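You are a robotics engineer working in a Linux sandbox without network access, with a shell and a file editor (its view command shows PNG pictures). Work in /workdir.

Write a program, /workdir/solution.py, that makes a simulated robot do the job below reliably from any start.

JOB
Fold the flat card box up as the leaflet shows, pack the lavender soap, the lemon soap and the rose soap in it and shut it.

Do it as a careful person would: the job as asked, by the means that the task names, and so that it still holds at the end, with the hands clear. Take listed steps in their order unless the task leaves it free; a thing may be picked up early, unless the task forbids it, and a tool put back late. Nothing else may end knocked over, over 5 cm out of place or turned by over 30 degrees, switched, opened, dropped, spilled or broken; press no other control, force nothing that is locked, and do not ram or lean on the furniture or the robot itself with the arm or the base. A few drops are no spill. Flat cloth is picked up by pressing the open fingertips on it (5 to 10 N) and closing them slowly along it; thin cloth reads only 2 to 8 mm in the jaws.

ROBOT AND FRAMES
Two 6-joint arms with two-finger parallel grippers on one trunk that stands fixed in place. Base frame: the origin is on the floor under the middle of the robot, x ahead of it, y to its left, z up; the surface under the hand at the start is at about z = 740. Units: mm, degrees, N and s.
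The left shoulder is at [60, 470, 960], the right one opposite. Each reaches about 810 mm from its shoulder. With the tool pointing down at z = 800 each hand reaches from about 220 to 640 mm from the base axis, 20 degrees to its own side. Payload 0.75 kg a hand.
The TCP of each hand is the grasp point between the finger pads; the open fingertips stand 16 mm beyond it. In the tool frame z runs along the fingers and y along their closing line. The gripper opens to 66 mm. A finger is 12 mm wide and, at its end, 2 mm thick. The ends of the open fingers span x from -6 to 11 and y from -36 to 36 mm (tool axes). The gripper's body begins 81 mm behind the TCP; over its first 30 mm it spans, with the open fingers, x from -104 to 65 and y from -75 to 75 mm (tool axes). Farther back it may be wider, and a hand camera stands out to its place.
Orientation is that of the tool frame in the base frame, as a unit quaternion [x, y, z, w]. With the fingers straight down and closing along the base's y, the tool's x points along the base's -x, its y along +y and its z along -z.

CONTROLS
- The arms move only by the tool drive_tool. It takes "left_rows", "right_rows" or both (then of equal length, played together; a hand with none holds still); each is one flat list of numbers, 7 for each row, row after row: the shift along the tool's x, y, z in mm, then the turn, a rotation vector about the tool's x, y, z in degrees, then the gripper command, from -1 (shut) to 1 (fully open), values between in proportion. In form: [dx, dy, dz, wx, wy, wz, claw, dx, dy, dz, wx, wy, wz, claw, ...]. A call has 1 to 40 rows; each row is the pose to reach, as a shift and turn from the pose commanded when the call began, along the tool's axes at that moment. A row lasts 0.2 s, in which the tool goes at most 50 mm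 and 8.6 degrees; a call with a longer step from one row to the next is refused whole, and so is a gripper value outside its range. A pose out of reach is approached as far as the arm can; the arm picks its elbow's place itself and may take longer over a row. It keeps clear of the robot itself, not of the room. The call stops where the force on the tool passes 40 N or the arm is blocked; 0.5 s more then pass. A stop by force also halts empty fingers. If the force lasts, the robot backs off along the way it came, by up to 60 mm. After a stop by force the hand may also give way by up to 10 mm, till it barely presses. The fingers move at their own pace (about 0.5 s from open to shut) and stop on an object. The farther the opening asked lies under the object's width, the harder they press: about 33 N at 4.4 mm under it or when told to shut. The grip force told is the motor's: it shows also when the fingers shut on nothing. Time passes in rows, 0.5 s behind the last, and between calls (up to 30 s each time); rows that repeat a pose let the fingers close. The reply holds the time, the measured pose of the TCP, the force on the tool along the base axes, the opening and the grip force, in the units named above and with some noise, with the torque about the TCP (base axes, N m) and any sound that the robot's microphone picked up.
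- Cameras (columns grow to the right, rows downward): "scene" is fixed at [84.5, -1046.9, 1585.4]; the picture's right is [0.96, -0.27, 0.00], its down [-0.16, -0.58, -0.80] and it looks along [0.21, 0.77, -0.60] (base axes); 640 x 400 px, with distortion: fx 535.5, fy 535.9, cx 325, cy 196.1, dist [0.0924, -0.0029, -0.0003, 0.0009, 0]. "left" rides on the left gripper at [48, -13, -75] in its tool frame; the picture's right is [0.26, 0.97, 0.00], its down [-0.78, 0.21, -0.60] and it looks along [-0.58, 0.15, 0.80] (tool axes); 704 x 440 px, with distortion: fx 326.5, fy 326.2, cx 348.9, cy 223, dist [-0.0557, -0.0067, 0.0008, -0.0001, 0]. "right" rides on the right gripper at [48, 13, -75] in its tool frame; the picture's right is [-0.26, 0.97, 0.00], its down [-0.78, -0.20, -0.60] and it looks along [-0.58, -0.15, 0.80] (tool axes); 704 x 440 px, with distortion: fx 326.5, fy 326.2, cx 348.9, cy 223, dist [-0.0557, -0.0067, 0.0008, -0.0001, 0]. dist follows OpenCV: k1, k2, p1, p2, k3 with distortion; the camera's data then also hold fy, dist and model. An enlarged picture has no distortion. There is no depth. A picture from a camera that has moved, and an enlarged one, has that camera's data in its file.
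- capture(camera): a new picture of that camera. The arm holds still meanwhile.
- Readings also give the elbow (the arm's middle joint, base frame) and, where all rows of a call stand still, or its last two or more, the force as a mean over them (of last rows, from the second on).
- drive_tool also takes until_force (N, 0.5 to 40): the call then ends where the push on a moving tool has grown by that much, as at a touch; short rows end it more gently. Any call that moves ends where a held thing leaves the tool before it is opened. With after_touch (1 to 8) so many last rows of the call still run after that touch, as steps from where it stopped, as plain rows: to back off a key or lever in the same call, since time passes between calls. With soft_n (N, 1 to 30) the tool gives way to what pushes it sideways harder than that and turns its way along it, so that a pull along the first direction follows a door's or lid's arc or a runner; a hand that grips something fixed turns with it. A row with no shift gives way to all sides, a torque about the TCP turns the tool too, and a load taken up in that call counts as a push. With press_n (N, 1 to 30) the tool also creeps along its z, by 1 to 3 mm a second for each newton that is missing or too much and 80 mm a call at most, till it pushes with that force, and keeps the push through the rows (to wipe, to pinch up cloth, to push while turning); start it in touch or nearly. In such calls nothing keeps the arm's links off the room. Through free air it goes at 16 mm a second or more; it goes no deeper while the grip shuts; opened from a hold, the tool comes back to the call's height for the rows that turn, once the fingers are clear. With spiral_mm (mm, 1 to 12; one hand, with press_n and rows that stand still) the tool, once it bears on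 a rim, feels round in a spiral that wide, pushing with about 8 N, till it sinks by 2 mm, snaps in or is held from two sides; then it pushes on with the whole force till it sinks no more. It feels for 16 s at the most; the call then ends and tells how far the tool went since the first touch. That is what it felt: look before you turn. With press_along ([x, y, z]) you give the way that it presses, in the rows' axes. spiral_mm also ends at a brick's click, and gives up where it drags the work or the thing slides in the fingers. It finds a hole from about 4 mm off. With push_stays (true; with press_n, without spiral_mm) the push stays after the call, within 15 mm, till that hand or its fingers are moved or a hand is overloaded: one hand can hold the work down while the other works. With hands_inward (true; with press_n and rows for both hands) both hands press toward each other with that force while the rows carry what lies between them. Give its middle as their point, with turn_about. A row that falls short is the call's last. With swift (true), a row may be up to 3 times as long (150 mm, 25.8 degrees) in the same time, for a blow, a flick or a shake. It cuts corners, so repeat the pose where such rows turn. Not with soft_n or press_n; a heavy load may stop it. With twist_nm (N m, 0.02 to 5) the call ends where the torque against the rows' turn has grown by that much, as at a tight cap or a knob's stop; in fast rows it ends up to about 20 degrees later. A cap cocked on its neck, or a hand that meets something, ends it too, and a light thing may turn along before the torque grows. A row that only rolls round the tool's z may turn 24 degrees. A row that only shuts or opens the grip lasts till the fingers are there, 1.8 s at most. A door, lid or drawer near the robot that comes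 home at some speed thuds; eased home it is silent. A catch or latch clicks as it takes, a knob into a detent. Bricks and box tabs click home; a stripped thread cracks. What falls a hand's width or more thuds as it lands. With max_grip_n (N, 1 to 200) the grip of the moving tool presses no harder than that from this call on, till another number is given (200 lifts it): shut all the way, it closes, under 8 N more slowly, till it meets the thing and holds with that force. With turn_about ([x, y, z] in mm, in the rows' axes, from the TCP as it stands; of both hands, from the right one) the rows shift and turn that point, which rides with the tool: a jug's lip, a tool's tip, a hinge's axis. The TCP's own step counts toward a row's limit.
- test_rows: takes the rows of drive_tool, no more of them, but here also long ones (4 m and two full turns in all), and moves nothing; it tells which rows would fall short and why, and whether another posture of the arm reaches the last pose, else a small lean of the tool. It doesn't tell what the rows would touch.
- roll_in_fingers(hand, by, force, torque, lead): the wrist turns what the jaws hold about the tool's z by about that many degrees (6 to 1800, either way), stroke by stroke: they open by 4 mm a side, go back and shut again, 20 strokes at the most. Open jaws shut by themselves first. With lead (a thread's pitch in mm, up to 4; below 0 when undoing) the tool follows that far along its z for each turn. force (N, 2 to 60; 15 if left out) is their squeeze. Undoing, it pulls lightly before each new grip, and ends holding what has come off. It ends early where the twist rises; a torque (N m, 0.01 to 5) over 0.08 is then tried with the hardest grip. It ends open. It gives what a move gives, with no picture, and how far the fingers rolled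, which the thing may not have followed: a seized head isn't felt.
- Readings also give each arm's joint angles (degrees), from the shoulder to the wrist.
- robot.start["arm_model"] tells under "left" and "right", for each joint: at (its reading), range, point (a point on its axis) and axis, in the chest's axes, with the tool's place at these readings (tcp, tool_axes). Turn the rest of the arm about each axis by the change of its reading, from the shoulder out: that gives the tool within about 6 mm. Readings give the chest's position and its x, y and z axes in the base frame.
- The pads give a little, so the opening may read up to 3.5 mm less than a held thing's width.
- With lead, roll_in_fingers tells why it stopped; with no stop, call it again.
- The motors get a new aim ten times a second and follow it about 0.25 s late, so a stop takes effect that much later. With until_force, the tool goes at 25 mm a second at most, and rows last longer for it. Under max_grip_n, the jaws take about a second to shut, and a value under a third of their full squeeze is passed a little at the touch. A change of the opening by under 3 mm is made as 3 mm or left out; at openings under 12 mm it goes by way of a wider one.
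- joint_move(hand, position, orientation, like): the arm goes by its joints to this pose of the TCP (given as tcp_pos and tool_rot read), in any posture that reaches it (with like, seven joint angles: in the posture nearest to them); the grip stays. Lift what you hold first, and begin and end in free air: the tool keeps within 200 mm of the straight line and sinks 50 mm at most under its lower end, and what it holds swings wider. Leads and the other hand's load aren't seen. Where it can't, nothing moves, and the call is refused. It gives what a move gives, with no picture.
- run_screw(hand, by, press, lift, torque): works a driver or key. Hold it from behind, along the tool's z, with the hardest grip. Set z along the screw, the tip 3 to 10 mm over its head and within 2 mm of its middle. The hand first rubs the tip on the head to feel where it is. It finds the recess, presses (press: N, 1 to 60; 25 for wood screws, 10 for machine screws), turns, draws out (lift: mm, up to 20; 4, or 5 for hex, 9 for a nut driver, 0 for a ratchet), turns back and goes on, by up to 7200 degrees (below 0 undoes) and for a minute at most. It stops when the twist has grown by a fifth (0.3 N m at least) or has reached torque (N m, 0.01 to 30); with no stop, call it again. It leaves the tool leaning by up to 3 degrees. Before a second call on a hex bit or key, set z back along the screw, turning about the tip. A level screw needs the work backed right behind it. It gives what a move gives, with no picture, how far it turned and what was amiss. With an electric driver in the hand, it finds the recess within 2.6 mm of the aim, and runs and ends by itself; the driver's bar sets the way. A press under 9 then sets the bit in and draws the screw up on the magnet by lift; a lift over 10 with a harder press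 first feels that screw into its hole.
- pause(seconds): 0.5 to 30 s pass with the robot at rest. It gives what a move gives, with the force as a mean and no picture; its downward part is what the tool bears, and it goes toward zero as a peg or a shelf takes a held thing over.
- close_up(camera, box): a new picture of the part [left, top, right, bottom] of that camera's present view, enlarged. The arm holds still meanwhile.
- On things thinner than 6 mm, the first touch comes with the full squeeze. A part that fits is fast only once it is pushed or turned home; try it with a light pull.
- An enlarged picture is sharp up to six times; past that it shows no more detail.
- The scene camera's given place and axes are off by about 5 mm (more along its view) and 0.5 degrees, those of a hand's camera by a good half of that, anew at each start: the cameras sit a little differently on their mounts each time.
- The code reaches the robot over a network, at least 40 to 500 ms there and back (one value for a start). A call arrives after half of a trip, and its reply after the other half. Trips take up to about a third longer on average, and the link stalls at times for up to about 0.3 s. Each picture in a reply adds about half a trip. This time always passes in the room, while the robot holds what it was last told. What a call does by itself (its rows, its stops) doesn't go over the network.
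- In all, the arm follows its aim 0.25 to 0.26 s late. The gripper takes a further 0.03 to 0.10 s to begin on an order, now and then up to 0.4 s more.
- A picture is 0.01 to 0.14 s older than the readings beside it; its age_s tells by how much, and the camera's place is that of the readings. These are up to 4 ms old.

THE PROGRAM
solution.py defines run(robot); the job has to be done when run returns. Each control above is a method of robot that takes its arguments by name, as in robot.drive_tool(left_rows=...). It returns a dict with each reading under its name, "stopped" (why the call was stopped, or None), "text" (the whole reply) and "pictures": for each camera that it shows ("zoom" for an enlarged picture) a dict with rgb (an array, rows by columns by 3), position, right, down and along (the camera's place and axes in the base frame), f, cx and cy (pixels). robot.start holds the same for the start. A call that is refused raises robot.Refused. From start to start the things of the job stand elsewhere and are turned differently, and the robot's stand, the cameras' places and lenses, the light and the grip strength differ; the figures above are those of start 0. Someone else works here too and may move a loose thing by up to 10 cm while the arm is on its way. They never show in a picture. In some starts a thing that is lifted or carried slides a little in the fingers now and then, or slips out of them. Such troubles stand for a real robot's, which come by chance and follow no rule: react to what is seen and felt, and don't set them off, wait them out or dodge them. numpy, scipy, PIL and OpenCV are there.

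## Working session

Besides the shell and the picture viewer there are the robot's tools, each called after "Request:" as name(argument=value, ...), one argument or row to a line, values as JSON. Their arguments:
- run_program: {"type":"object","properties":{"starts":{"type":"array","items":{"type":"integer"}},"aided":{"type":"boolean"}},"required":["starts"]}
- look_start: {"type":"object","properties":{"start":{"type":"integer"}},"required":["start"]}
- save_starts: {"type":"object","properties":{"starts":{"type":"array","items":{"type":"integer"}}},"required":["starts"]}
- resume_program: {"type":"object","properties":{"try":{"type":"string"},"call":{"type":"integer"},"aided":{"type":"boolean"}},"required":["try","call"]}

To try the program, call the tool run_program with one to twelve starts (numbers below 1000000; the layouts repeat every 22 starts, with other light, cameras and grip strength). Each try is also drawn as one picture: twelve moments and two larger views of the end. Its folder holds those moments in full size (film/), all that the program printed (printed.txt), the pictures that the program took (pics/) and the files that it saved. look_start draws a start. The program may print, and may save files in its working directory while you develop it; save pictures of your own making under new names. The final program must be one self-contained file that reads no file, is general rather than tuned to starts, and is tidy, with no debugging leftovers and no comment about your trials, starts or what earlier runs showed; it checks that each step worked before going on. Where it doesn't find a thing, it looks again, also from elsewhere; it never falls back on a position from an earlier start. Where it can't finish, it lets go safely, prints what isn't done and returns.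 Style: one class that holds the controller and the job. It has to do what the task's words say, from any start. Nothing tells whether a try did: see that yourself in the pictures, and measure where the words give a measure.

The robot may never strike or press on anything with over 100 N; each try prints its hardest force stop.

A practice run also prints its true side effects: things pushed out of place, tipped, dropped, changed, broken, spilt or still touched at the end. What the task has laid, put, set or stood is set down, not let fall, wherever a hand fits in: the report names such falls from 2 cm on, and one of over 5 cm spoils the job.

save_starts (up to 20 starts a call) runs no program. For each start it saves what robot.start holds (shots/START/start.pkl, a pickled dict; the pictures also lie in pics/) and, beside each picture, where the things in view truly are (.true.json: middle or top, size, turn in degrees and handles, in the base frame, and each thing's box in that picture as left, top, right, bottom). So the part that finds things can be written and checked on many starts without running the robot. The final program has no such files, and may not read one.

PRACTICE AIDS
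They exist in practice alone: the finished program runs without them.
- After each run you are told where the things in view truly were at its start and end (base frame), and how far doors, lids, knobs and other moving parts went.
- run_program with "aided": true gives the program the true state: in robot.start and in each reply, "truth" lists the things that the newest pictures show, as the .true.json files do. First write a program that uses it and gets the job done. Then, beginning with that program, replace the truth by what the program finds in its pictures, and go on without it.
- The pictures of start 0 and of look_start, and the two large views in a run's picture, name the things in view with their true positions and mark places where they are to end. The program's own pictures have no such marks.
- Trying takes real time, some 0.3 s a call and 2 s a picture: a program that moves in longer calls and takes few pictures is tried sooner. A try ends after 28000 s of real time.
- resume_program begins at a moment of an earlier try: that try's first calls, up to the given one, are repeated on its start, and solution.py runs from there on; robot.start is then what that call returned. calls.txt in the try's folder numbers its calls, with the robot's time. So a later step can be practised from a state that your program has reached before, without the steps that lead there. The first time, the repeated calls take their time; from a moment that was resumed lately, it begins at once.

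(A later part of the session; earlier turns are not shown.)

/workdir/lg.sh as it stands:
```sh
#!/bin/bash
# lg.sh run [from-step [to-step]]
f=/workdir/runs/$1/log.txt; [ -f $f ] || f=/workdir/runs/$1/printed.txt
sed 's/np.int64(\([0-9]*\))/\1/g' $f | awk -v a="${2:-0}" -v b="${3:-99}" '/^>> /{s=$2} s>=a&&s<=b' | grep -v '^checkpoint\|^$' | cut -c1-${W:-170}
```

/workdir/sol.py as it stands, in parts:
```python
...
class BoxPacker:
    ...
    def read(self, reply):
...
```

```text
start 163: the program ran to its end; ended at 963 s after 372 calls; force stops 0; side effects: none; picture: runs/079_start163/film.png
truly, at the start (base frame, mm): flat card box middle [339.0, -127.0, 741.0], turned 135.0 degrees; lavender soap middle [513.0, 165.0, 761.0], turned -127.0 degrees; flat card box inside top [338.0, -129.0, 743.0], turned 135.0 degrees; lemon soap middle [575.0, 114.0, 761.0], turned -132.0 degrees; rose soap middle [636.0, 63.0, 761.0], turned -126.0 degrees; flat card box left side middle [421.0, -209.0, 741.0], turned to 0.0 degrees (shut 90.0, open 0.0); flat card box front wall middle [425.0, -42.0, 741.0], turned to -0.0 degrees (shut 90.0, open 0.0); flat card box left front ear middle [507.0, -123.0, 741.0], turned to -0.0 degrees (shut 90.0, open 0.0); flat card box wall top middle [444.0, -23.0, 741.0], turned to -0.0 degrees (shut 90.0, open 0.0); flat card box back wall middle [254.0, -213.0, 741.0], turned to -0.0 degrees (shut 90.0, open 0.0); flat card box left back ear middle [336.0, -294.0, 741.0], turned to 0.0 degrees (shut 90.0, open 0.0); flat card box inner wall middle [463.0, -4.0, 741.0], turned to 0.0 degrees (shut 90.0, open 0.0); flat card box right side middle [257.0, -46.0, 741.0], turned to 0.0 degrees (shut 90.0, open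 0.0); flat card box right front ear middle [344.0, 41.0, 741.0], turned to -0.0 degrees (shut 90.0, open 0.0); flat card box right back ear middle [173.0, -131.0, 741.0], turned to 0.0 degrees (shut 90.0, open 0.0); flat card box lid middle [172.0, -295.0, 741.0], turned to 0.0 degrees (shut 90.0, open 0.0)
truly, at the end (base frame, mm): flat card box middle [367.0, -44.0, 741.0], turned -179.0 degrees; lavender soap middle [327.0, -78.0, 754.0], turned -88.0 degrees; flat card box inside top [367.0, -45.0, 743.0], turned -179.0 degrees; lemon soap middle [400.0, -78.0, 754.0], turned -91.0 degrees; rose soap middle [513.0, 144.0, 761.0], turned -127.0 degrees; flat card box lid flap middle [373.0, -343.0, 862.0], turned to 77.2 degrees (shut 90.0, open 0.0); flat card box right lid wing middle [284.0, -262.0, 820.0], turned to 88.9 degrees (shut 90.0, open 0.0); flat card box lid middle [371.0, -266.0, 802.0], turned to 2.1 degrees (shut 90.0, open 0.0); flat card box left lid wing middle [458.0, -259.0, 820.0], turned to 90.3 degrees (shut 90.0, open 0.0); card box leaflet middle [655.0, -427.0, 873.0], turned -138.0 degrees; flat card box back wall middle [369.0, -162.0, 751.0], turned to 24.3 degrees (shut 90.0, open 0.0); flat card box right back ear middle [304.0, -139.0, 766.0], turned to 89.1 degrees (shut 90.0, open 0.0); flat card box left back ear middle [433.0, -136.0, 765.0], turned to 89.2 degrees (shut 90.0, open 0.0)
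truly, parts that move: flat card box left side turns from 90 (shut) to 0 (open) degrees: 0 at the start, 0 to 154.5 on the way, 90 at the end; flat card box front wall turns from 90 (shut) to 0 (open) degrees: -0 at the start, -0.7 to 90.6 on the way, 89.5 at the end; flat card box left front ear turns from 90 (shut) to 0 (open) degrees: -0 at the start, -57.6 to 150.5 on the way, 89.6 at the end; flat card box wall top turns from 90 (shut) to 0 (open) degrees: -0 at the start, -0.8 to 97.9 on the way, 80.7 at the end; flat card box back wall turns from 90 (shut) to 0 (open) degrees: -0 at the start, -0.6 to 32.7 on the way, 24.3 at the end; flat card box left back ear turns from 90 (shut) to 0 (open) degrees: 0 at the start, -57.6 to 153.4 on the way, 89.2 at the end; flat card box inner wall turns from 90 (shut) to 0 (open) degrees: 0 at the start, 0 to 110.2 on the way, 98.3 at the end; flat card box right side turns from 90 (shut) to 0 (open) degrees: 0 at the start, 0 to 156.5 on the way, 89.7 at the end
14 Trouble: there is no place for the box where the hands can work on it
14 Trouble: there is no place for the box where the hands can work on it
14 Trouble: there is no place for the box where the hands can work on it
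14 Trouble: there is no place for the box where the hands can work on it
14 FAILED pack the soaps

start 166: the program ran to its end; ended at 561 s after 201 calls; force stops 4, the hardest at 42 N; side effects: none; picture: runs/079_start166/film.png
truly, at the start (base frame, mm): flat card box middle [258.0, -189.0, 741.0], turned 135.0 degrees; lavender soap middle [437.0, 85.0, 761.0], turned -117.0 degrees; flat card box inside top [257.0, -190.0, 743.0], turned 135.0 degrees; lemon soap middle [507.0, 44.0, 761.0], turned -122.0 degrees; rose soap middle [576.0, 4.0, 761.0], turned -116.0 degrees; flat card box left side middle [340.0, -271.0, 741.0], turned to 0.0 degrees (shut 90.0, open 0.0); flat card box left front ear middle [426.0, -184.0, 741.0], turned to -0.0 degrees (shut 90.0, open 0.0); flat card box front wall middle [343.0, -103.0, 741.0], turned to -0.0 degrees (shut 90.0, open 0.0); flat card box wall top middle [363.0, -84.0, 741.0], turned to -0.0 degrees (shut 90.0, open 0.0); flat card box inner wall middle [382.0, -65.0, 741.0], turned to 0.0 degrees (shut 90.0, open 0.0); flat card box right front ear middle [263.0, -20.0, 741.0], turned to -0.0 degrees (shut 90.0, open 0.0); flat card box left back ear middle [255.0, -355.0, 741.0], turned to 0.0 degrees (shut 90.0, open 0.0); soap board middle [507.0, 44.0, 745.0], turned -120.0 degrees; flat card box back wall middle [172.0, -274.0, 741.0], turned to -0.0 degrees (shut 90.0, open 0.0); flat card box right side middle [176.0, -107.0, 741.0], turned to 0.0 degrees (shut 90.0, open 0.0); card box leaflet middle [516.0, -520.0, 873.0], turned -126.0 degrees
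truly, at the end (base frame, mm): flat card box middle [400.0, -198.0, 742.0], turned 148.0 degrees; lavender soap middle [437.0, 85.0, 761.0], turned -117.0 degrees; flat card box inside top [399.0, -199.0, 743.0], turned 148.0 degrees; lemon soap middle [507.0, 44.0, 761.0], turned -122.0 degrees; rose soap middle [576.0, 4.0, 761.0], turned -116.0 degrees; card box leaflet middle [516.0, -520.0, 873.0], turned -126.0 degrees; flat card box left lid wing middle [365.0, -457.0, 742.0], turned to 0.1 degrees (shut 90.0, open 0.0); flat card box lid middle [277.0, -399.0, 741.0], turned to 0.3 degrees (shut 90.0, open 0.0); flat card box left back ear middle [406.0, -311.0, 765.0], turned to 88.2 degrees (shut 90.0, open 0.0); flat card box lid flap middle [219.0, -494.0, 742.0], turned to 0.0 degrees (shut 90.0, open 0.0); flat card box back wall middle [337.0, -301.0, 742.0], turned to -0.3 degrees (shut 90.0, open 0.0); flat card box right back ear middle [264.0, -255.0, 765.0], turned to 8.5 degrees (shut 90.0, open 0.0); flat card box right lid wing middle [185.0, -347.0, 742.0], turned to 0.6 degrees (shut 90.0, open 0.0); flat card box left side middle [478.0, -245.0, 766.0], turned to 91.2 degrees (shut 90.0, open 0.0); flat card box right side middle [323.0, -151.0, 766.0], turned to 92.6 degrees (shut 90.0, open 0.0); flat card box left front ear middle [502.0, -150.0, 765.0], turned to 87.8 degrees (shut 90.0, open 0.0)
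truly, parts that move: flat card box left side turns from 90 (shut) to 0 (open) degrees: 0 at the start, 0 to 155.5 on the way, 91.2 at the end; flat card box left front ear turns from 90 (shut) to 0 (open) degrees: -0 at the start, -57.1 to 150.5 on the way, 87.8 at the end; flat card box front wall turns from 90 (shut) to 0 (open) degrees: -0 at the start, -2.1 to 1.8 on the way, 0.1 at the end; flat card box wall top turns from 90 (shut) to 0 (open) degrees: -0 at the start, -0.9 to 0.2 on the way, -0.5 at the end; flat card box inner wall turns from 90 (shut) to 0 (open) degrees: 0 at the start, 0 to 1.6 on the way, 0.5 at the end; flat card box right front ear turns from 90 (shut) to 0 (open) degrees: -0 at the start, -68.2 to 0.1 on the way, -36.4 at the end; flat card box left back ear turns from 90 (shut) to 0 (open) degrees: 0 at the start, -61.5 to 151 on the way, 88.2 at the end; flat card box back wall turns from 90 (shut) to 0 (open) degrees: -0 at the start, -9.1 to 0.2 on the way, -0.3 at the end
5 Trouble: stopped in row 16 (right hand): the force on the tool passed
5 Trouble: stopped in row 12 (right hand): the force on the tool passed
5 Trouble: stopped in row 11 (right hand): the force on the tool passed
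5 Trouble: stopped in row 13 (right hand): the force on the tool passed
5 FAILED turn in an ear

start 168: the program ran to its end; ended at 1123 s after 397 calls; force stops 0; side effects: none; picture: runs/079_start168/film.png
truly, at the start (base frame, mm): flat card box middle [330.0, -50.0, 741.0], turned -180.0 degrees; lavender soap middle [221.0, 258.0, 761.0], turned -85.0 degrees; flat card box inside top [330.0, -52.0, 743.0], turned -180.0 degrees; lemon soap middle [301.0, 261.0, 761.0], turned -90.0 degrees; rose soap middle [381.0, 264.0, 761.0], turned -84.0 degrees; flat card box front wall middle [330.0, 70.0, 741.0], turned to -0.0 degrees (shut 90.0, open 0.0); flat card box left side middle [446.0, -50.0, 741.0], turned to 0.0 degrees (shut 90.0, open 0.0); flat card box wall top middle [330.0, 98.0, 741.0], turned to -0.0 degrees (shut 90.0, open 0.0); flat card box right side middle [214.0, -50.0, 741.0], turned to 0.0 degrees (shut 90.0, open 0.0); flat card box left front ear middle [446.0, 72.0, 741.0], turned to -0.0 degrees (shut 90.0, open 0.0); flat card box back wall middle [330.0, -171.0, 741.0], turned to -0.0 degrees (shut 90.0, open 0.0); flat card box inner wall middle [330.0, 125.0, 741.0], turned to 0.0 degrees (shut 90.0, open 0.0); flat card box right front ear middle [214.0, 72.0, 741.0], turned to -0.0 degrees (shut 90.0, open 0.0); flat card box left back ear middle [445.0, -171.0, 741.0], turned to 0.0 degrees (shut 90.0, open 0.0); flat card box right back ear middle [215.0, -171.0, 741.0], turned to 0.0 degrees (shut 90.0, open 0.0); soap board middle [301.0, 261.0, 745.0], turned -88.0 degrees
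truly, at the end (base frame, mm): flat card box middle [353.0, -25.0, 741.0], turned -173.0 degrees; lavender soap middle [350.0, 17.0, 754.0], turned -174.0 degrees; flat card box inside top [353.0, -26.0, 743.0], turned -173.0 degrees; lemon soap middle [390.0, -62.0, 754.0], turned -81.0 degrees; rose soap middle [318.0, -68.0, 754.0], turned -84.0 degrees; soap board middle [301.0, 261.0, 745.0], turned -88.0 degrees; flat card box right back ear middle [301.0, -125.0, 765.0], turned to 89.5 degrees (shut 90.0, open 0.0); flat card box back wall middle [365.0, -122.0, 766.0], turned to 87.4 degrees (shut 90.0, open 0.0)
truly, parts that move: flat card box front wall turns from 90 (shut) to 0 (open) degrees: -0 at the start, -3.3 to 90.6 on the way, 89.5 at the end; flat card box left side turns from 90 (shut) to 0 (open) degrees: 0 at the start, 0 to 147.5 on the way, 89.3 at the end; flat card box wall top turns from 90 (shut) to 0 (open) degrees: -0 at the start, -0.2 to 98 on the way, 80.4 at the end; flat card box right side turns from 90 (shut) to 0 (open) degrees: 0 at the start, 0 to 157.6 on the way, 91.1 at the end; flat card box left front ear turns from 90 (shut) to 0 (open) degrees: -0 at the start, -30.7 to 152.7 on the way, 89.6 at the end; flat card box back wall turns from 90 (shut) to 0 (open) degrees: -0 at the start, -0.1 to 90.5 on the way, 87.4 at the end; flat card box inner wall turns from 90 (shut) to 0 (open) degrees: 0 at the start, 0 to 109.6 on the way, 98.7 at the end; flat card box right front ear turns from 90 (shut) to 0 (open) degrees: -0 at the start, -63 to 152.5 on the way, 89.6 at the end
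6 Trouble: the left hand does not hold the card as it should
14 Trouble: there is no place for the box where the hands can work on it
15 DONE

start 169: the program ran to its end; ended at 437 s after 175 calls; force stops 2, the hardest at 49 N; side effects: none; picture: runs/079_start169/film.png
truly, at the start (base frame, mm): flat card box middle [268.0, -198.0, 741.0], turned 135.0 degrees; lavender soap middle [436.0, 122.0, 761.0], turned -138.0 degrees; flat card box inside top [267.0, -199.0, 743.0], turned 135.0 degrees; lemon soap middle [486.0, 60.0, 761.0], turned -143.0 degrees; rose soap middle [536.0, -2.0, 761.0], turned -137.0 degrees; flat card box right front ear middle [273.0, -30.0, 741.0], turned to -0.0 degrees (shut 90.0, open 0.0); soap board middle [486.0, 60.0, 745.0], turned -141.0 degrees; flat card box inner wall middle [392.0, -74.0, 741.0], turned to 0.0 degrees (shut 90.0, open 0.0); flat card box wall top middle [373.0, -93.0, 741.0], turned to -0.0 degrees (shut 90.0, open 0.0); flat card box front wall middle [354.0, -113.0, 741.0], turned to -0.0 degrees (shut 90.0, open 0.0); flat card box left side middle [350.0, -280.0, 741.0], turned to 0.0 degrees (shut 90.0, open 0.0); flat card box left front ear middle [437.0, -193.0, 741.0], turned to -0.0 degrees (shut 90.0, open 0.0); flat card box left back ear middle [265.0, -365.0, 741.0], turned to 0.0 degrees (shut 90.0, open 0.0); flat card box right side middle [187.0, -116.0, 741.0], turned to 0.0 degrees (shut 90.0, open 0.0); flat card box back wall middle [183.0, -284.0, 741.0], turned to -0.0 degrees (shut 90.0, open 0.0); card box leaflet middle [545.0, -518.0, 873.0], turned -126.0 degrees
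truly, at the end (base frame, mm): flat card box middle [371.0, -203.0, 741.0], turned 139.0 degrees; lavender soap middle [436.0, 122.0, 761.0], turned -138.0 degrees; flat card box inside top [369.0, -205.0, 743.0], turned 139.0 degrees; lemon soap middle [486.0, 60.0, 761.0], turned -143.0 degrees; rose soap middle [536.0, -2.0, 761.0], turned -137.0 degrees; flat card box left back ear middle [360.0, -318.0, 768.0], turned to 88.8 degrees (shut 90.0, open 0.0); card box leaflet middle [545.0, -518.0, 873.0], turned -126.0 degrees; flat card box left lid wing middle [293.0, -453.0, 742.0], turned to 0.1 degrees (shut 90.0, open 0.0); flat card box lid middle [215.0, -381.0, 741.0], turned to -0.0 degrees (shut 90.0, open 0.0); flat card box back wall middle [291.0, -294.0, 741.0], turned to 0.0 degrees (shut 90.0, open 0.0); flat card box left side middle [441.0, -265.0, 766.0], turned to 83.8 degrees (shut 90.0, open 0.0); flat card box lid flap middle [142.0, -465.0, 742.0], turned to 0.0 degrees (shut 90.0, open 0.0); flat card box right back ear middle [223.0, -234.0, 765.0], turned to 3.0 degrees (shut 90.0, open 0.0); flat card box right lid wing middle [133.0, -314.0, 742.0], turned to 1.0 degrees (shut 90.0, open 0.0); flat card box right side middle [301.0, -143.0, 766.0], turned to 89.4 degrees (shut 90.0, open 0.0); flat card box left front ear middle [482.0, -174.0, 769.0], turned to 86.2 degrees (shut 90.0, open 0.0)
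truly, parts that move: flat card box right front ear turns from 90 (shut) to 0 (open) degrees: -0 at the start, -53.4 to 0.1 on the way, -26.7 at the end; flat card box inner wall turns from 90 (shut) to 0 (open) degrees: 0 at the start, 0 to 2.9 on the way, 0 at the end; flat card box wall top turns from 90 (shut) to 0 (open) degrees: -0 at the start, -1 to 1.5 on the way, -0 at the end; flat card box front wall turns from 90 (shut) to 0 (open) degrees: -0 at the start, -5.4 to 0.8 on the way, 0.1 at the end; flat card box left side turns from 90 (shut) to 0 (open) degrees: 0 at the start, 0 to 156.4 on the way, 83.8 at the end; flat card box left front ear turns from 90 (shut) to 0 (open) degrees: -0 at the start, -58.5 to 148.1 on the way, 86.2 at the end; flat card box left back ear turns from 90 (shut) to 0 (open) degrees: 0 at the start, -64.3 to 152.4 on the way, 88.8 at the end; flat card box right side turns from 90 (shut) to 0 (open) degrees: 0 at the start, 0 to 153.2 on the way, 89.4 at the end
5 Trouble: stopped in row 16 (right hand): the force on the tool passed
5 Trouble: stopped in row 17 (right hand): the force on the tool passed
5 Trouble: the right hand does not hold the card as it should
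5 Trouble: the right hand does not hold the card as it should
5 FAILED turn in an ear

start 170: the program ran to its end; ended at 958 s after 371 calls; force stops 0; side effects: none; picture: runs/079_start170/film.png
truly, at the start (base frame, mm): flat card box middle [339.0, -127.0, 741.0], turned 135.0 degrees; lavender soap middle [516.0, 179.0, 761.0], turned -135.0 degrees; flat card box inside top [338.0, -129.0, 743.0], turned 135.0 degrees; lemon soap middle [570.0, 119.0, 761.0], turned -140.0 degrees; rose soap middle [624.0, 60.0, 761.0], turned -134.0 degrees; flat card box right front ear middle [344.0, 41.0, 741.0], turned to -0.0 degrees (shut 90.0, open 0.0); flat card box inner wall middle [463.0, -4.0, 741.0], turned to 0.0 degrees (shut 90.0, open 0.0); flat card box wall top middle [444.0, -23.0, 741.0], turned to -0.0 degrees (shut 90.0, open 0.0); soap board middle [570.0, 119.0, 745.0], turned -138.0 degrees; flat card box front wall middle [425.0, -42.0, 741.0], turned to -0.0 degrees (shut 90.0, open 0.0); flat card box right side middle [257.0, -46.0, 741.0], turned to 0.0 degrees (shut 90.0, open 0.0); flat card box right back ear middle [173.0, -131.0, 741.0], turned to 0.0 degrees (shut 90.0, open 0.0); flat card box back wall middle [254.0, -213.0, 741.0], turned to -0.0 degrees (shut 90.0, open 0.0); flat card box left front ear middle [507.0, -123.0, 741.0], turned to -0.0 degrees (shut 90.0, open 0.0); flat card box left side middle [421.0, -209.0, 741.0], turned to 0.0 degrees (shut 90.0, open 0.0); flat card box right lid wing middle [95.0, -222.0, 741.0], turned to 0.0 degrees (shut 90.0, open 0.0)
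truly, at the end (base frame, mm): flat card box middle [344.0, -66.0, 741.0], turned -168.0 degrees; lavender soap middle [314.0, -111.0, 754.0], turned -77.0 degrees; flat card box inside top [345.0, -67.0, 743.0], turned -168.0 degrees; lemon soap middle [383.0, -103.0, 754.0], turned -80.0 degrees; rose soap middle [334.0, -27.0, 754.0], turned -168.0 degrees; card box leaflet middle [629.0, -447.0, 873.0], turned -138.0 degrees; flat card box right back ear middle [301.0, -170.0, 765.0], turned to 89.5 degrees (shut 90.0, open 0.0); flat card box back wall middle [364.0, -161.0, 766.0], turned to 87.4 degrees (shut 90.0, open 0.0); flat card box left back ear middle [427.0, -144.0, 765.0], turned to 89.4 degrees (shut 90.0, open 0.0)
truly, parts that move: flat card box right front ear turns from 90 (shut) to 0 (open) degrees: -0 at the start, -63.8 to 151.7 on the way, 89.6 at the end; flat card box inner wall turns from 90 (shut) to 0 (open) degrees: 0 at the start, 0 to 109.9 on the way, 97.7 at the end; flat card box wall top turns from 90 (shut) to 0 (open) degrees: -0 at the start, -0.9 to 98.7 on the way, 81.3 at the end; flat card box front wall turns from 90 (shut) to 0 (open) degrees: -0 at the start, -1.4 to 90.7 on the way, 89.5 at the end; flat card box right side turns from 90 (shut) to 0 (open) degrees: 0 at the start, 0 to 157.1 on the way, 91.1 at the end; flat card box right back ear turns from 90 (shut) to 0 (open) degrees: 0 at the start, -66.6 to 148 on the way, 89.5 at the end; flat card box back wall turns from 90 (shut) to 0 (open) degrees: -0 at the start, -0.7 to 90.5 on the way, 87.4 at the end; flat card box left front ear turns from 90 (shut) to 0 (open) degrees: -0 at the start, -65.2 to 150.7 on the way, 89.6 at the end
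15 DONE

start 172: the program ran to its end; ended at 1136 s after 412 calls; force stops 2, the hardest at 40 N; side effects: none; picture: runs/079_start172/film.png
truly, at the start (base frame, mm): flat card box middle [339.0, -127.0, 741.0], turned 135.0 degrees; lavender soap middle [510.0, 181.0, 761.0], turned -140.0 degrees; flat card box inside top [338.0, -129.0, 743.0], turned 135.0 degrees; lemon soap middle [558.0, 117.0, 761.0], turned -145.0 degrees; rose soap middle [605.0, 53.0, 761.0], turned -139.0 degrees; flat card box left side middle [421.0, -209.0, 741.0], turned to 0.0 degrees (shut 90.0, open 0.0); flat card box front wall middle [425.0, -42.0, 741.0], turned to -0.0 degrees (shut 90.0, open 0.0); flat card box left front ear middle [507.0, -123.0, 741.0], turned to -0.0 degrees (shut 90.0, open 0.0); flat card box wall top middle [444.0, -23.0, 741.0], turned to -0.0 degrees (shut 90.0, open 0.0); flat card box back wall middle [254.0, -213.0, 741.0], turned to -0.0 degrees (shut 90.0, open 0.0); flat card box left back ear middle [336.0, -294.0, 741.0], turned to 0.0 degrees (shut 90.0, open 0.0); flat card box inner wall middle [463.0, -4.0, 741.0], turned to 0.0 degrees (shut 90.0, open 0.0); flat card box right side middle [257.0, -46.0, 741.0], turned to 0.0 degrees (shut 90.0, open 0.0); flat card box right front ear middle [344.0, 41.0, 741.0], turned to -0.0 degrees (shut 90.0, open 0.0); flat card box right back ear middle [173.0, -131.0, 741.0], turned to 0.0 degrees (shut 90.0, open 0.0); flat card box lid middle [172.0, -295.0, 741.0], turned to 0.0 degrees (shut 90.0, open 0.0)
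truly, at the end (base frame, mm): flat card box middle [389.0, -23.0, 741.0], turned -176.0 degrees; lavender soap middle [354.0, -77.0, 754.0], turned -86.0 degrees; flat card box inside top [389.0, -24.0, 743.0], turned -176.0 degrees; lemon soap middle [428.0, -73.0, 754.0], turned 95.0 degrees; rose soap middle [392.0, -5.0, 754.0], turned -173.0 degrees; flat card box lid flap middle [405.0, -234.0, 944.0], turned to 76.2 degrees (shut 90.0, open 0.0); flat card box right lid wing middle [310.0, -195.0, 864.0], turned to 75.8 degrees (shut 90.0, open 0.0); flat card box lid middle [402.0, -202.0, 852.0], turned to 19.1 degrees (shut 90.0, open 0.0); card box leaflet middle [590.0, -489.0, 873.0], turned -123.0 degrees; flat card box left lid wing middle [488.0, -180.0, 864.0], turned to 88.9 degrees (shut 90.0, open 0.0); flat card box back wall middle [397.0, -137.0, 757.0], turned to 40.5 degrees (shut 90.0, open 0.0); flat card box right back ear middle [331.0, -121.0, 766.0], turned to 89.4 degrees (shut 90.0, open 0.0)
truly, parts that move: flat card box left side turns from 90 (shut) to 0 (open) degrees: 0 at the start, 0 to 151.3 on the way, 89.2 at the end; flat card box front wall turns from 90 (shut) to 0 (open) degrees: -0 at the start, -2.3 to 90.6 on the way, 89.5 at the end; flat card box left front ear turns from 90 (shut) to 0 (open) degrees: -0 at the start, -46.2 to 149.3 on the way, 89.6 at the end; flat card box wall top turns from 90 (shut) to 0 (open) degrees: -0 at the start, -1 to 98.4 on the way, 80.4 at the end; flat card box back wall turns from 90 (shut) to 0 (open) degrees: -0 at the start, -1.6 to 90.7 on the way, 40.5 at the end; flat card box left back ear turns from 90 (shut) to 0 (open) degrees: 0 at the start, -46.1 to 152.4 on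 the way, 89 at the end; flat card box inner wall turns from 90 (shut) to 0 (open) degrees: 0 at the start, 0 to 109.9 on the way, 98.7 at the end; flat card box right side turns from 90 (shut) to 0 (open) degrees: 0 at the start, 0 to 157.3 on the way, 88.8 at the end
0 Trouble: row 7 (row 7: the arm would meet the robot's body; short by 8
15 Trouble: stopped in row 3 (right hand): the force on the tool passed i
15 Trouble: the left hand does not hold the card as it should
15 Trouble: stopped in row 3 (right hand): the force on the tool passed i
15 Trouble: the box has left its place
15 FAILED shut the lid

start 173: the program ran to its end; ended at 970 s after 367 calls; force stops 0; side effects: none; picture: runs/079_start173/film.png
truly, at the start (base frame, mm): flat card box middle [339.0, -127.0, 741.0], turned 135.0 degrees; lavender soap middle [526.0, 192.0, 761.0], turned -136.0 degrees; flat card box inside top [338.0, -129.0, 743.0], turned 135.0 degrees; lemon soap middle [579.0, 132.0, 761.0], turned -141.0 degrees; rose soap middle [632.0, 72.0, 761.0], turned -135.0 degrees; flat card box left side middle [421.0, -209.0, 741.0], turned to 0.0 degrees (shut 90.0, open 0.0); flat card box left back ear middle [336.0, -294.0, 741.0], turned to 0.0 degrees (shut 90.0, open 0.0); flat card box back wall middle [254.0, -213.0, 741.0], turned to -0.0 degrees (shut 90.0, open 0.0); flat card box right front ear middle [344.0, 41.0, 741.0], turned to -0.0 degrees (shut 90.0, open 0.0); flat card box left front ear middle [508.0, -122.0, 741.0], turned to -0.0 degrees (shut 90.0, open 0.0); flat card box front wall middle [425.0, -42.0, 741.0], turned to -0.0 degrees (shut 90.0, open 0.0); flat card box wall top middle [444.0, -23.0, 741.0], turned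 to -0.0 degrees (shut 90.0, open 0.0); flat card box right side middle [257.0, -46.0, 741.0], turned to 0.0 degrees (shut 90.0, open 0.0); soap board middle [579.0, 132.0, 745.0], turned -139.0 degrees; flat card box inner wall middle [463.0, -4.0, 741.0], turned to 0.0 degrees (shut 90.0, open 0.0); flat card box right back ear middle [173.0, -131.0, 741.0], turned to 0.0 degrees (shut 90.0, open 0.0)
truly, at the end (base frame, mm): flat card box middle [370.0, -48.0, 741.0], turned -178.0 degrees; lavender soap middle [332.0, -90.0, 754.0], turned -88.0 degrees; flat card box inside top [370.0, -50.0, 743.0], turned -178.0 degrees; lemon soap middle [402.0, -91.0, 754.0], turned -89.0 degrees; rose soap middle [367.0, -11.0, 754.0], turned -179.0 degrees; card box leaflet middle [643.0, -380.0, 873.0], turned -117.0 degrees; flat card box back wall middle [373.0, -146.0, 766.0], turned to 87.4 degrees (shut 90.0, open 0.0); flat card box right back ear middle [309.0, -144.0, 765.0], turned to 89.4 degrees (shut 90.0, open 0.0); flat card box left back ear middle [437.0, -140.0, 765.0], turned to 89.5 degrees (shut 90.0, open 0.0)
truly, parts that move: flat card box left side turns from 90 (shut) to 0 (open) degrees: 0 at the start, 0 to 157.7 on the way, 91.3 at the end; flat card box left back ear turns from 90 (shut) to 0 (open) degrees: 0 at the start, -68.3 to 152.4 on the way, 89.5 at the end; flat card box back wall turns from 90 (shut) to 0 (open) degrees: -0 at the start, -0.3 to 90.5 on the way, 87.4 at the end; flat card box right front ear turns from 90 (shut) to 0 (open) degrees: -0 at the start, -59.4 to 153.1 on the way, 89.6 at the end; flat card box left front ear turns from 90 (shut) to 0 (open) degrees: -0 at the start, -68.3 to 152.9 on the way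, 89.6 at the end; flat card box front wall turns from 90 (shut) to 0 (open) degrees: -0 at the start, -0.2 to 90.6 on the way, 89.5 at the end; flat card box wall top turns from 90 (shut) to 0 (open) degrees: -0 at the start, -0.6 to 98.5 on the way, 81.5 at the end; flat card box right side turns from 90 (shut) to 0 (open) degrees: 0 at the start, 0 to 156.1 on the way, 90.3 at the end
15 DONE

start 174: the program ran to its end; ended at 793 s after 312 calls; force stops 3, the hardest at 46 N; side effects: none; picture: runs/079_start174/film.png
truly, at the start (base frame, mm): flat card box middle [339.0, -127.0, 741.0], turned 135.0 degrees; lavender soap middle [489.0, 161.0, 761.0], turned -133.0 degrees; flat card box inside top [338.0, -129.0, 743.0], turned 135.0 degrees; lemon soap middle [545.0, 103.0, 761.0], turned -138.0 degrees; rose soap middle [600.0, 46.0, 761.0], turned -132.0 degrees; flat card box right front ear middle [344.0, 41.0, 741.0], turned to -0.0 degrees (shut 90.0, open 0.0); flat card box right side middle [257.0, -46.0, 741.0], turned to 0.0 degrees (shut 90.0, open 0.0); flat card box inner wall middle [463.0, -4.0, 741.0], turned to 0.0 degrees (shut 90.0, open 0.0); flat card box wall top middle [444.0, -23.0, 741.0], turned to -0.0 degrees (shut 90.0, open 0.0); flat card box front wall middle [425.0, -42.0, 741.0], turned to -0.0 degrees (shut 90.0, open 0.0); flat card box back wall middle [254.0, -213.0, 741.0], turned to -0.0 degrees (shut 90.0, open 0.0); flat card box left side middle [421.0, -209.0, 741.0], turned to 0.0 degrees (shut 90.0, open 0.0); soap board middle [545.0, 103.0, 745.0], turned -136.0 degrees; flat card box left back ear middle [336.0, -294.0, 741.0], turned to 0.0 degrees (shut 90.0, open 0.0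); flat card box right back ear middle [173.0, -131.0, 741.0], turned to 0.0 degrees (shut 90.0, open 0.0); flat card box left front ear middle [507.0, -123.0, 741.0], turned to -0.0 degrees (shut 90.0, open 0.0)
truly, at the end (base frame, mm): flat card box middle [348.0, -70.0, 741.0], turned -178.0 degrees; lavender soap middle [489.0, 161.0, 761.0], turned -133.0 degrees; flat card box inside top [348.0, -71.0, 743.0], turned -178.0 degrees; lemon soap middle [545.0, 103.0, 761.0], turned -138.0 degrees; rose soap middle [600.0, 46.0, 761.0], turned -132.0 degrees; flat card box lid flap middle [357.0, -417.0, 742.0], turned to 0.0 degrees (shut 90.0, open 0.0); flat card box lid middle [354.0, -306.0, 742.0], turned to -0.0 degrees (shut 90.0, open 0.0); card box leaflet middle [601.0, -433.0, 873.0], turned -115.0 degrees; flat card box right lid wing middle [249.0, -312.0, 742.0], turned to 0.1 degrees (shut 90.0, open 0.0); flat card box left lid wing middle [460.0, -306.0, 742.0], turned to 0.1 degrees (shut 90.0, open 0.0); flat card box back wall middle [351.0, -191.0, 742.0], turned to 0.0 degrees (shut 90.0, open 0.0); flat card box right back ear middle [287.0, -165.0, 765.0], turned to 88.2 degrees (shut 90.0, open 0.0); flat card box left back ear middle [415.0, -161.0, 765.0], turned to 89.7 degrees (shut 90.0, open 0.0)
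truly, parts that move: flat card box right front ear turns from 90 (shut) to 0 (open) degrees: -0 at the start, -58.3 to 152.5 on the way, 89.2 at the end; flat card box right side turns from 90 (shut) to 0 (open) degrees: 0 at the start, 0 to 154.8 on the way, 90.8 at the end; flat card box inner wall turns from 90 (shut) to 0 (open) degrees: 0 at the start, 0 to 109.3 on the way, 64.1 at the end; flat card box wall top turns from 90 (shut) to 0 (open) degrees: -0 at the start, -0.8 to 98.4 on the way, 54 at the end; flat card box front wall turns from 90 (shut) to 0 (open) degrees: -0 at the start, -1.9 to 90.6 on the way, 52.2 at the end; flat card box back wall turns from 90 (shut) to 0 (open) degrees: -0 at the start, -0.9 to 0.4 on the way, 0 at the end; flat card box left side turns from 90 (shut) to 0 (open) degrees: 0 at the start, 0 to 158.3 on the way, 91 at the end; flat card box left back ear turns from 90 (shut) to 0 (open) degrees: 0 at the start, -70.3 to 153.8 on the way, 89.7 at the end
0 Trouble: row 7 (row 7: the arm would meet the robot's body; short by 3
7 Trouble: the front wall has come to only 32 degrees
9 Trouble: stopped in row 7 (left hand): the force on the tool passed it
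9 Trouble: stopped in row 7 (left hand): the force on the tool passed it
9 Trouble: the box has left its place
9 Trouble: stopped in row 7 (left hand): the force on the tool passed it
9 FAILED click its tabs home

start 175: the program ran to its end; ended at 1026 s after 365 calls; force stops 0; side effects: none; picture: runs/079_start175/film.png
truly, at the start (base frame, mm): flat card box middle [317.0, -5.0, 741.0], turned -179.0 degrees; lavender soap middle [246.0, 315.0, 761.0], turned -86.0 degrees; flat card box inside top [317.0, -7.0, 743.0], turned -179.0 degrees; lemon soap middle [326.0, 317.0, 761.0], turned -91.0 degrees; rose soap middle [406.0, 318.0, 761.0], turned -85.0 degrees; flat card box left side middle [433.0, -4.0, 741.0], turned to 0.0 degrees (shut 90.0, open 0.0); flat card box front wall middle [316.0, 116.0, 741.0], turned to -0.0 degrees (shut 90.0, open 0.0); flat card box back wall middle [319.0, -126.0, 741.0], turned to -0.0 degrees (shut 90.0, open 0.0); flat card box left back ear middle [434.0, -124.0, 741.0], turned to 0.0 degrees (shut 90.0, open 0.0); flat card box left front ear middle [432.0, 119.0, 741.0], turned to -0.0 degrees (shut 90.0, open 0.0); flat card box right side middle [202.0, -6.0, 741.0], turned to 0.0 degrees (shut 90.0, open 0.0); flat card box wall top middle [316.0, 143.0, 741.0], turned to -0.0 degrees (shut 90.0, open 0.0); flat card box inner wall middle [315.0, 170.0, 741.0], turned to 0.0 degrees (shut 90.0, open 0.0); flat card box right back ear middle [203.0, -127.0, 741.0], turned to 0.0 degrees (shut 90.0, open 0.0); flat card box right front ear middle [200.0, 116.0, 741.0], turned to -0.0 degrees (shut 90.0, open 0.0); soap board middle [326.0, 317.0, 745.0], turned -89.0 degrees
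truly, at the end (base frame, mm): flat card box middle [357.0, -22.0, 741.0], turned -180.0 degrees; lavender soap middle [323.0, -62.0, 754.0], turned 92.0 degrees; flat card box inside top [357.0, -24.0, 743.0], turned -180.0 degrees; lemon soap middle [389.0, -63.0, 754.0], turned -91.0 degrees; rose soap middle [353.0, 16.0, 754.0], turned -179.0 degrees; soap board middle [326.0, 317.0, 745.0], turned -89.0 degrees; flat card box back wall middle [357.0, -120.0, 766.0], turned to 87.4 degrees (shut 90.0, open 0.0); flat card box right back ear middle [293.0, -116.0, 765.0], turned to 89.5 degrees (shut 90.0, open 0.0); flat card box left back ear middle [421.0, -116.0, 765.0], turned to 89.4 degrees (shut 90.0, open 0.0)
truly, parts that move: flat card box left side turns from 90 (shut) to 0 (open) degrees: 0 at the start, 0 to 155.9 on the way, 90.1 at the end; flat card box front wall turns from 90 (shut) to 0 (open) degrees: -0 at the start, -1.2 to 90.6 on the way, 89.5 at the end; flat card box back wall turns from 90 (shut) to 0 (open) degrees: -0 at the start, -0.6 to 90.5 on the way, 87.4 at the end; flat card box left back ear turns from 90 (shut) to 0 (open) degrees: 0 at the start, -61.8 to 152.2 on the way, 89.4 at the end; flat card box left front ear turns from 90 (shut) to 0 (open) degrees: -0 at the start, -61.2 to 149.7 on the way, 89.6 at the end; flat card box right side turns from 90 (shut) to 0 (open) degrees: 0 at the start, 0 to 156.2 on the way, 91.3 at the end; flat card box wall top turns from 90 (shut) to 0 (open) degrees: -0 at the start, -0.7 to 98 on the way, 81.7 at the end; flat card box inner wall turns from 90 (shut) to 0 (open) degrees: 0 at the start, 0 to 109.9 on the way, 97.3 at the end
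15 DONE
```

```bash
cd /workdir; W=200 ./lg.sh 079_start159 1 5 | grep -v "^ M!\|^ T!" | head -48
```

```text
>> 1 raise a side real 190 cpu 12
  ['s+'] m 10 left hold [-58.  64.   3.] tilt 29 k [108.  80.   3.] q [ 44.  56.  58.   4.  70. 133.] call 45
   fit [122, 122, 122] {} [-0.4  1.2 -0.1]
 26:-1/-1/26 14:-0/-1/25 34:-0/-1/11 54:-0/-1/10 76:-0/-1/15 102:0/-1/13 129:-0/-1/18 156:11/4/15 156:9/8/11
   fit [74, 73, 118, 38] {'s+': 180} [20.3 -2.1  0.2]
 T [330.0, 1.0, 741.0] 0.0 tilt 0 s+ 83 fe+ -2 be+ -2
 M [348.5  -0.8 739.5   0.4] s+ 180 fe+ -36 be+ -36 t 176.2 call 71
>> 2 raise a side real 283 cpu 14
slide left [415. -20.]
drag left [ 66.5 -19.2   0. ] -> [ 65.6 -21.7  -0. ] tilt 5
 slid to [414.1 -22.5 739.5   0.4]
   fit [17, 105, 124] {} [-20.7   1.1  -3.2]
  ['s-'] m 6 right hold [58. 64.  3.] tilt 29 k [-108.   80.    3.] q [ 69.  61.  48.  -6.  70. -16.] call 82
   fit [215, 215, 215] {} [-1.4 -0.8  0.1]
 26:6/2/17 14:2/2/16 34:-5/1/19 54:-13/-2/18 76:-3/-2/14 102:1/-2/11 129:2/-1/16 156:8/2/27 156:6/4/17
   fit [106, 106, 106, 75] {'s-': 86} [ 0.4  2.9 -1.8]
 T [394.0, -20.0, 741.0] -5.0 tilt 0 s+ 77 s- 84 fe+ -2 fe- -10 be+ -2 be- -10
 M [392.5 -19.4 739.5  -4.5] s+ 180 s- 86 fe+ -36 fe- -36 be+ -36 be- -36 t 264.3 call 108
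>> 3 turn in an ear real 441 cpu 28
  ['fe-'] m 10 left hold [ -60. -120.    3.] tilt 1 k [-104.  124.   32.] q [57. 38. 86. -4. 53. 34.] call 108
   fit [90, 90, 90] {} [ 1.  -0.1 -0.2]
 T [396.0, -21.0, 741.0] -5.0 tilt 0 s- 85 fe+ -2 fe- 88 be+ -1 be- -10
 M [393.6 -19.5 739.5  -4.7] s+ 180 s- 86 fe+ -36 fe- 90 be+ -36 be- -36 t 305.6 call 120
>> 4 turn in an ear real 519 cpu 29
  ['be-'] m 10 right hold [-60. 165.   3.] tilt 1 k [ -95. -126.   32.] q [56. 34. 94. -5. 50. 40.] call 120
   fit [112, 112, 112] {} [ 1.2 -1.8 -0.4]
 T [395.0, -22.0, 742.0] -6.0 tilt 0 s- 85 fe+ -1 fe- 88 be+ -1 be- 89 iw 1
 M [394.6 -21.4 739.5  -5.1] s+ 180 s- 86 fe+ -36 fe- 90 be+ -36 be- 90 t 341.1 call 132
>> 5 turn in an ear real 593 cpu 30
Trouble: there is no place for the box where the hands can work on it
   fit [215, 215, 215] {} [-1.7  0.5 -0.2]
Trouble: there is no place for the box where the hands can work on it
   fit [164, 164, 164] {} [ 0.4 -0.5 -0. ]
Trouble: there is no place for the box where the hands can work on it
   fit [151, 152, 152] {} [-1.2  0.7  0.1]
Trouble: there is no place for the box where the hands can work on it
FAILED turn in an ear
end t 405.6 real 718
```

```bash
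cd /workdir; for s in 166 169; do echo == $s; W=190 ./lg.sh 079_start$s 4 5 | grep -v "^Trouble: stopped" | head -24; done
```

```text
== 166
>> 4 turn in an ear real 580 cpu 38
  ['be+'] m 10 right hold [-65. 167.   3.] tilt 11 k [ 110. -120.   33.] q [ 33.  20. 121.  -4.  38.  85.] call 119
   fit [159, 160, 149] {} [-2.  -0.6  0.5]
 T [351.0, -180.0, 742.0] -33.0 tilt 0 s+ 92 s- 92 fe+ 88 fe- -37 be+ 89 be- -31 fw -1 iw 1
 M [ 355.1 -181.7  739.4  -33.6] s+ 92 s- 100 fe+ 90 fe- -36 be+ 90 be- -36 t 361.9 call 127
>> 5 turn in an ear real 649 cpu 39
carry right [ 400. -200.] -33.56198066665671
   fit [109, 109, 109] {} [-0.4 -0.1 -0. ]
  ['be-'] m 10 right hold [-60. 165.   3.] tilt 11 k [ -87. -126.   32.] q [ 37.  22. 120.  14.  42.  36.] call 135
   fit [109, 131, 131] {} [-4.  -2.2  0.6]
  ! 414.0 stopped in row 16 (right hand): the force on the tool passed its limit at 40 N (the readings are from after the stop); the commanded pose is now the measured one {}
 T! [392.0, -196.0, 744.0] -34.0 tilt 2 s- 102 fe- -37 be+ 88 be- 40 fw 2 bw -9 lid 7
 M! [ 395.  -199.4  739.4  -33. ] s+ 92 s- 100 fe+ 90 fe- -36 be+ 90 be- -2 t 414.0 call 144
   fit [153, 151, 150, 149] {'be-': 10} [ 1.8 -1.  -1.3]
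  ['be-'] m 10 right hold [-60. 165.   3.] tilt 12 k [ -81. -126.   31.] q [ 38.  22. 120.  14.  42.  34.] call 152
   fit [100, 103, 100] {} [1.7 1.1 0.6]
  ! 456.9 stopped in row 12 (right hand): the force on the tool passed its limit at 42 N (the readings are from after the stop); the commanded pose is now the measured one {}
 T! [395.0, -197.0, 744.0] -33.0 tilt 2 s- 100 fe+ 88 fe- -36 be+ 88 be- 43 fw 2 bw -8
 M! [ 398.  -201.3  739.4  -33.7] s+ 92 s- 100 fe+ 90 fe- -36 be+ 90 be- 10 t 456.9 call 161
   fit [117, 114, 116, 115] {'be-': 10} [1.9 0.7 0.8]
  ['be-'] m 10 right hold [-60. 165.   3.] tilt 13 k [ -81. -126.   31.] q [ 37.  22. 120.  14.  42.  32.] call 169
   fit [135, 135, 135] {} [ 1.   0.6 -0.1]
  ! 499.4 stopped in row 11 (right hand): the force on the tool passed its limit at 40 N (the readings are from after the stop); the commanded pose is now the measured one {}
 T! [397.0, -197.0, 744.0] -33.0 tilt 1 s- 102 fe- -36 be+ 88 be- 36 fw 1 iw 1 bw -8 lid 6
== 169
>> 4 turn in an ear real 489 cpu 39
  ['be+'] m 10 right hold [-62. 161.   3.] tilt 11 k [ 109. -120.   33.] q [ 33.  17. 126.  -4.  37.  97.] call 119
   fit [187, 183, 183] {} [ 1.1 -2.4 -0.1]
 T [356.0, -199.0, 742.0] -45.0 tilt 0 s+ 92 s- 89 fe+ 86 fe- -27 be+ 89 be- -20 iw 1
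 M [ 357.9 -199.3  742.5  -44.7] s+ 93 s- 118 fe+ 90 fe- -36 be+ 90 be- -36 t 315.3 call 127
>> 5 turn in an ear real 545 cpu 40
  ['be-'] m 10 right hold [-64. 164.   3.] tilt 11 k [ -86. -125.   34.] q [ 39.  20. 130.  33.  32.  36.] call 127
   fit [148, 150, 149] {} [-6.4 -2.7 -1. ]
  ! 332.5 stopped in row 16 (right hand): the force on the tool passed its limit at 49 N (the readings are from after the stop); the commanded pose is now the measured one {}
 T! [355.0, -198.0, 745.0] -46.0 tilt 1 s- 119 fe- -27 be+ 89 be- 16 iw 1 bw -8 lid 6 w- 1
 M! [ 351.4 -196.7  742.5  -45.8] s+ 93 s- 118 fe+ 90 fe- -36 be+ 90 be- -18 t 332.5 call 133
   fit [111, 112, 111, 111] {'be-': -19} [8.5 8.7 2.2]
  ['be-'] m 10 right hold [-60. 165.   3.] tilt 12 k [ -87. -125.   34.] q [ 38.  20. 129.  32.  33.  36.] call 141
   fit [102, 101, 27] {} [ 0.6 -1.5 -0.1]
  ! 373.7 stopped in row 17 (right hand): the force on the tool passed its limit at 48 N (the readings are from after the stop); the commanded pose is now the measured one {}
 T! [361.0, -200.0, 747.0] -44.0 tilt 2 s- 116 fe- -27 be+ 89 be- 27 iw 1 bw -12 lid 10 w- 1
 M! [ 363.  -198.1  742.5  -43.6] s+ 93 s- 118 fe+ 90 fe- -36 be+ 90 be- -19 t 373.7 call 150
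   fit [111, 114, 112, 52] {'be-': 7} [-12.4   4.8   3.4]
carry right [ 352.9 -197.8] -38.85160846569685
Trouble: the right hand does not hold the card as it should
 T! [371.0, -203.0, 741.0] -41.0 tilt 0 s+ 84 s- 89 fe+ 86 fe- -27 be+ 89 be- 3
 M! [ 357.3 -186.1  742.5  -40.2] s+ 93 s- 118 fe+ 90 fe- -36 be+ 90 be- 7 t 398.9 call 161
   fit [61, 60, 60, 65] {'be-': -6} [-18.5 204.    4. ]
   fit [26, 28, 21, 43] {'be-': -10} [ -0.1 -46.2   3.7]
```

```bash
cd /workdir; cat > sides.py <<'EOF'
import glob,re,os,sys
for d in sorted(glob.glob('runs/070_*')+glob.glob('runs/079_*')):
    f=d+'/log.txt' if os.path.exists(d+'/log.txt') else d+'/printed.txt'
    t=re.sub(r'np.int64\((\d+)\)',r'\1',open(f).read()); parts=re.split(r'^>> ',t,flags=re.M); out=d[-3:]
    for p in parts:
        n=p.split(' ')[0]
        if n in('1','2'):
            s='s+' if n=='1' else 's-'; e=s[1]
            T=re.findall(r'^ T .*',p,re.M); M=re.findall(r'^ M .*',p,re.M); lag=re.findall(r'156:(-?\d+)/(-?\d+)',p); fit=re.findall(r'fit \[([^\]]*)\] \{\'s',p); hand=re.findall(r"\] m \d+ (\w)",p)
            g=lambda L,k:(re.findall(re.escape(k)+r' (-?\d+)',L[-1]) or ['?'])[0] if L else '-'
            out+=f" | {hand[-1]} lag {[l[0] for l in lag[-2:]]} T {g(T,s)} e {g(T,'fe'+e)},{g(T,'be'+e)} M {g(M,s)} n {[max(map(int,x.split(','))) for x in fit]}"
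    print(out.replace("'",""))
EOF
python3 sides.py
```

```text
132 | r lag [11, 8] T 86 e ?,-16 M 88 n [150] | l lag [8, 4] T 91 e -33,-35 M 92 n [181]
133 | r lag [9, 4] T 93 e -39,-39 M 94 n [165] | l lag [9, 4] T 92 e -35,-36 M 92 n [163]
134 | r lag [8, 4] T 91 e -33,-33 M 93 n [132] | l lag [7, 1] T 92 e -34,-36 M 94 n [130]
135 | r lag [11, 8] T 86 e -13,-13 M 87 n [130] | r lag [7, 2] T 92 e ?,-36 M 94 n [161]
138 | r lag [7, 3] T 92 e -36,-36 M 92 n [150] | l lag [] T - e -,- M - n [212, 232]
139 | r lag [7, 2] T 92 e -39,-39 M 94 n [117] | l lag [7, 3] T 90 e -31,-31 M 92 n [72]
140 | r lag [9, 5] T 92 e -37,-37 M 93 n [140] | l lag [7, 2] T 92 e -39,-39 M 94 n [120]
142 | r lag [7, 3] T 93 e -38,-38 M 95 n [141] | l lag [6, 2] T 92 e -36,-37 M 93 n [119]
143 | r lag [8, 5] T 92 e -36,-36 M 92 n [120] | l lag [7, 3] T 90 e -30,-30 M 92 n [82]
145 | r lag [8, 5] T 89 e -27,-27 M 91 n [94, 205, 121] | l lag [7, 4] T 91 e -32,-32 M 92 n [85]
146 | r lag [10, 8] T 86 e ?,-12 M 87 n [116] | l lag [7, -1] T 93 e -39,-39 M 94 n [187]
149 | r lag [10, 5] T 91 e -32,-35 M 92 n [116] | l lag [] T - e -,- M - n [215, 212]
158 | l lag [11, 9] T 83 e -4,-4 M 85 n [75, 197] | r lag [7, 2] T 92 e ?,-34 M 93 n [224]
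159 | l lag [11, 9] T 83 e -2,-2 M 180 n [118] | r lag [8, 6] T 84 e -10,-10 M 86 n [106]
161 | r lag [7, 2] T 92 e -37,-37 M 93 n [128] | l lag [8, 5] T 89 e -26,-26 M 88 n [107]
163 | r lag [9, 5] T 90 e -28,-28 M 91 n [130] | l lag [9, 5] T 91 e -33,-34 M 89 n [114]
166 | r lag [10, 5] T 91 e -30,-33 M 92 n [98] | l lag [6, 1] T 100 e -37,-37 M 100 n [114]
168 | r lag [11, 8] T 86 e ?,-13 M 88 n [129] | l lag [7, 0] T 92 e -34,-37 M 92 n [132]
169 | r lag [10, 6] T 91 e -31,-35 M 93 n [135] | l lag [7, 4] T 99 e -27,-26 M 118 n [131]
170 | r lag [9, 5] T 91 e -33,-33 M 92 n [161] | l lag [7, 4] T 92 e -34,-36 M 93 n [100]
172 | r lag [7, 5] T 88 e -21,-21 M 90 n [150] | l lag [8, 4] T 92 e -35,-36 M 94 n [157]
173 | r lag [8, 5] T 92 e -35,-35 M 92 n [139] | l lag [8, 4] T 91 e -32,-34 M 93 n [107]
174 | r lag [8, 4] T 92 e -38,-38 M 94 n [153] | l lag [8, 4] T 90 e -30,-30 M 92 n [96]
175 | l lag [12, 8] T 89 e -29,-29 M 90 n [130] | r lag [7, 2] T 91 e -34,-32 M 93 n [193]
```

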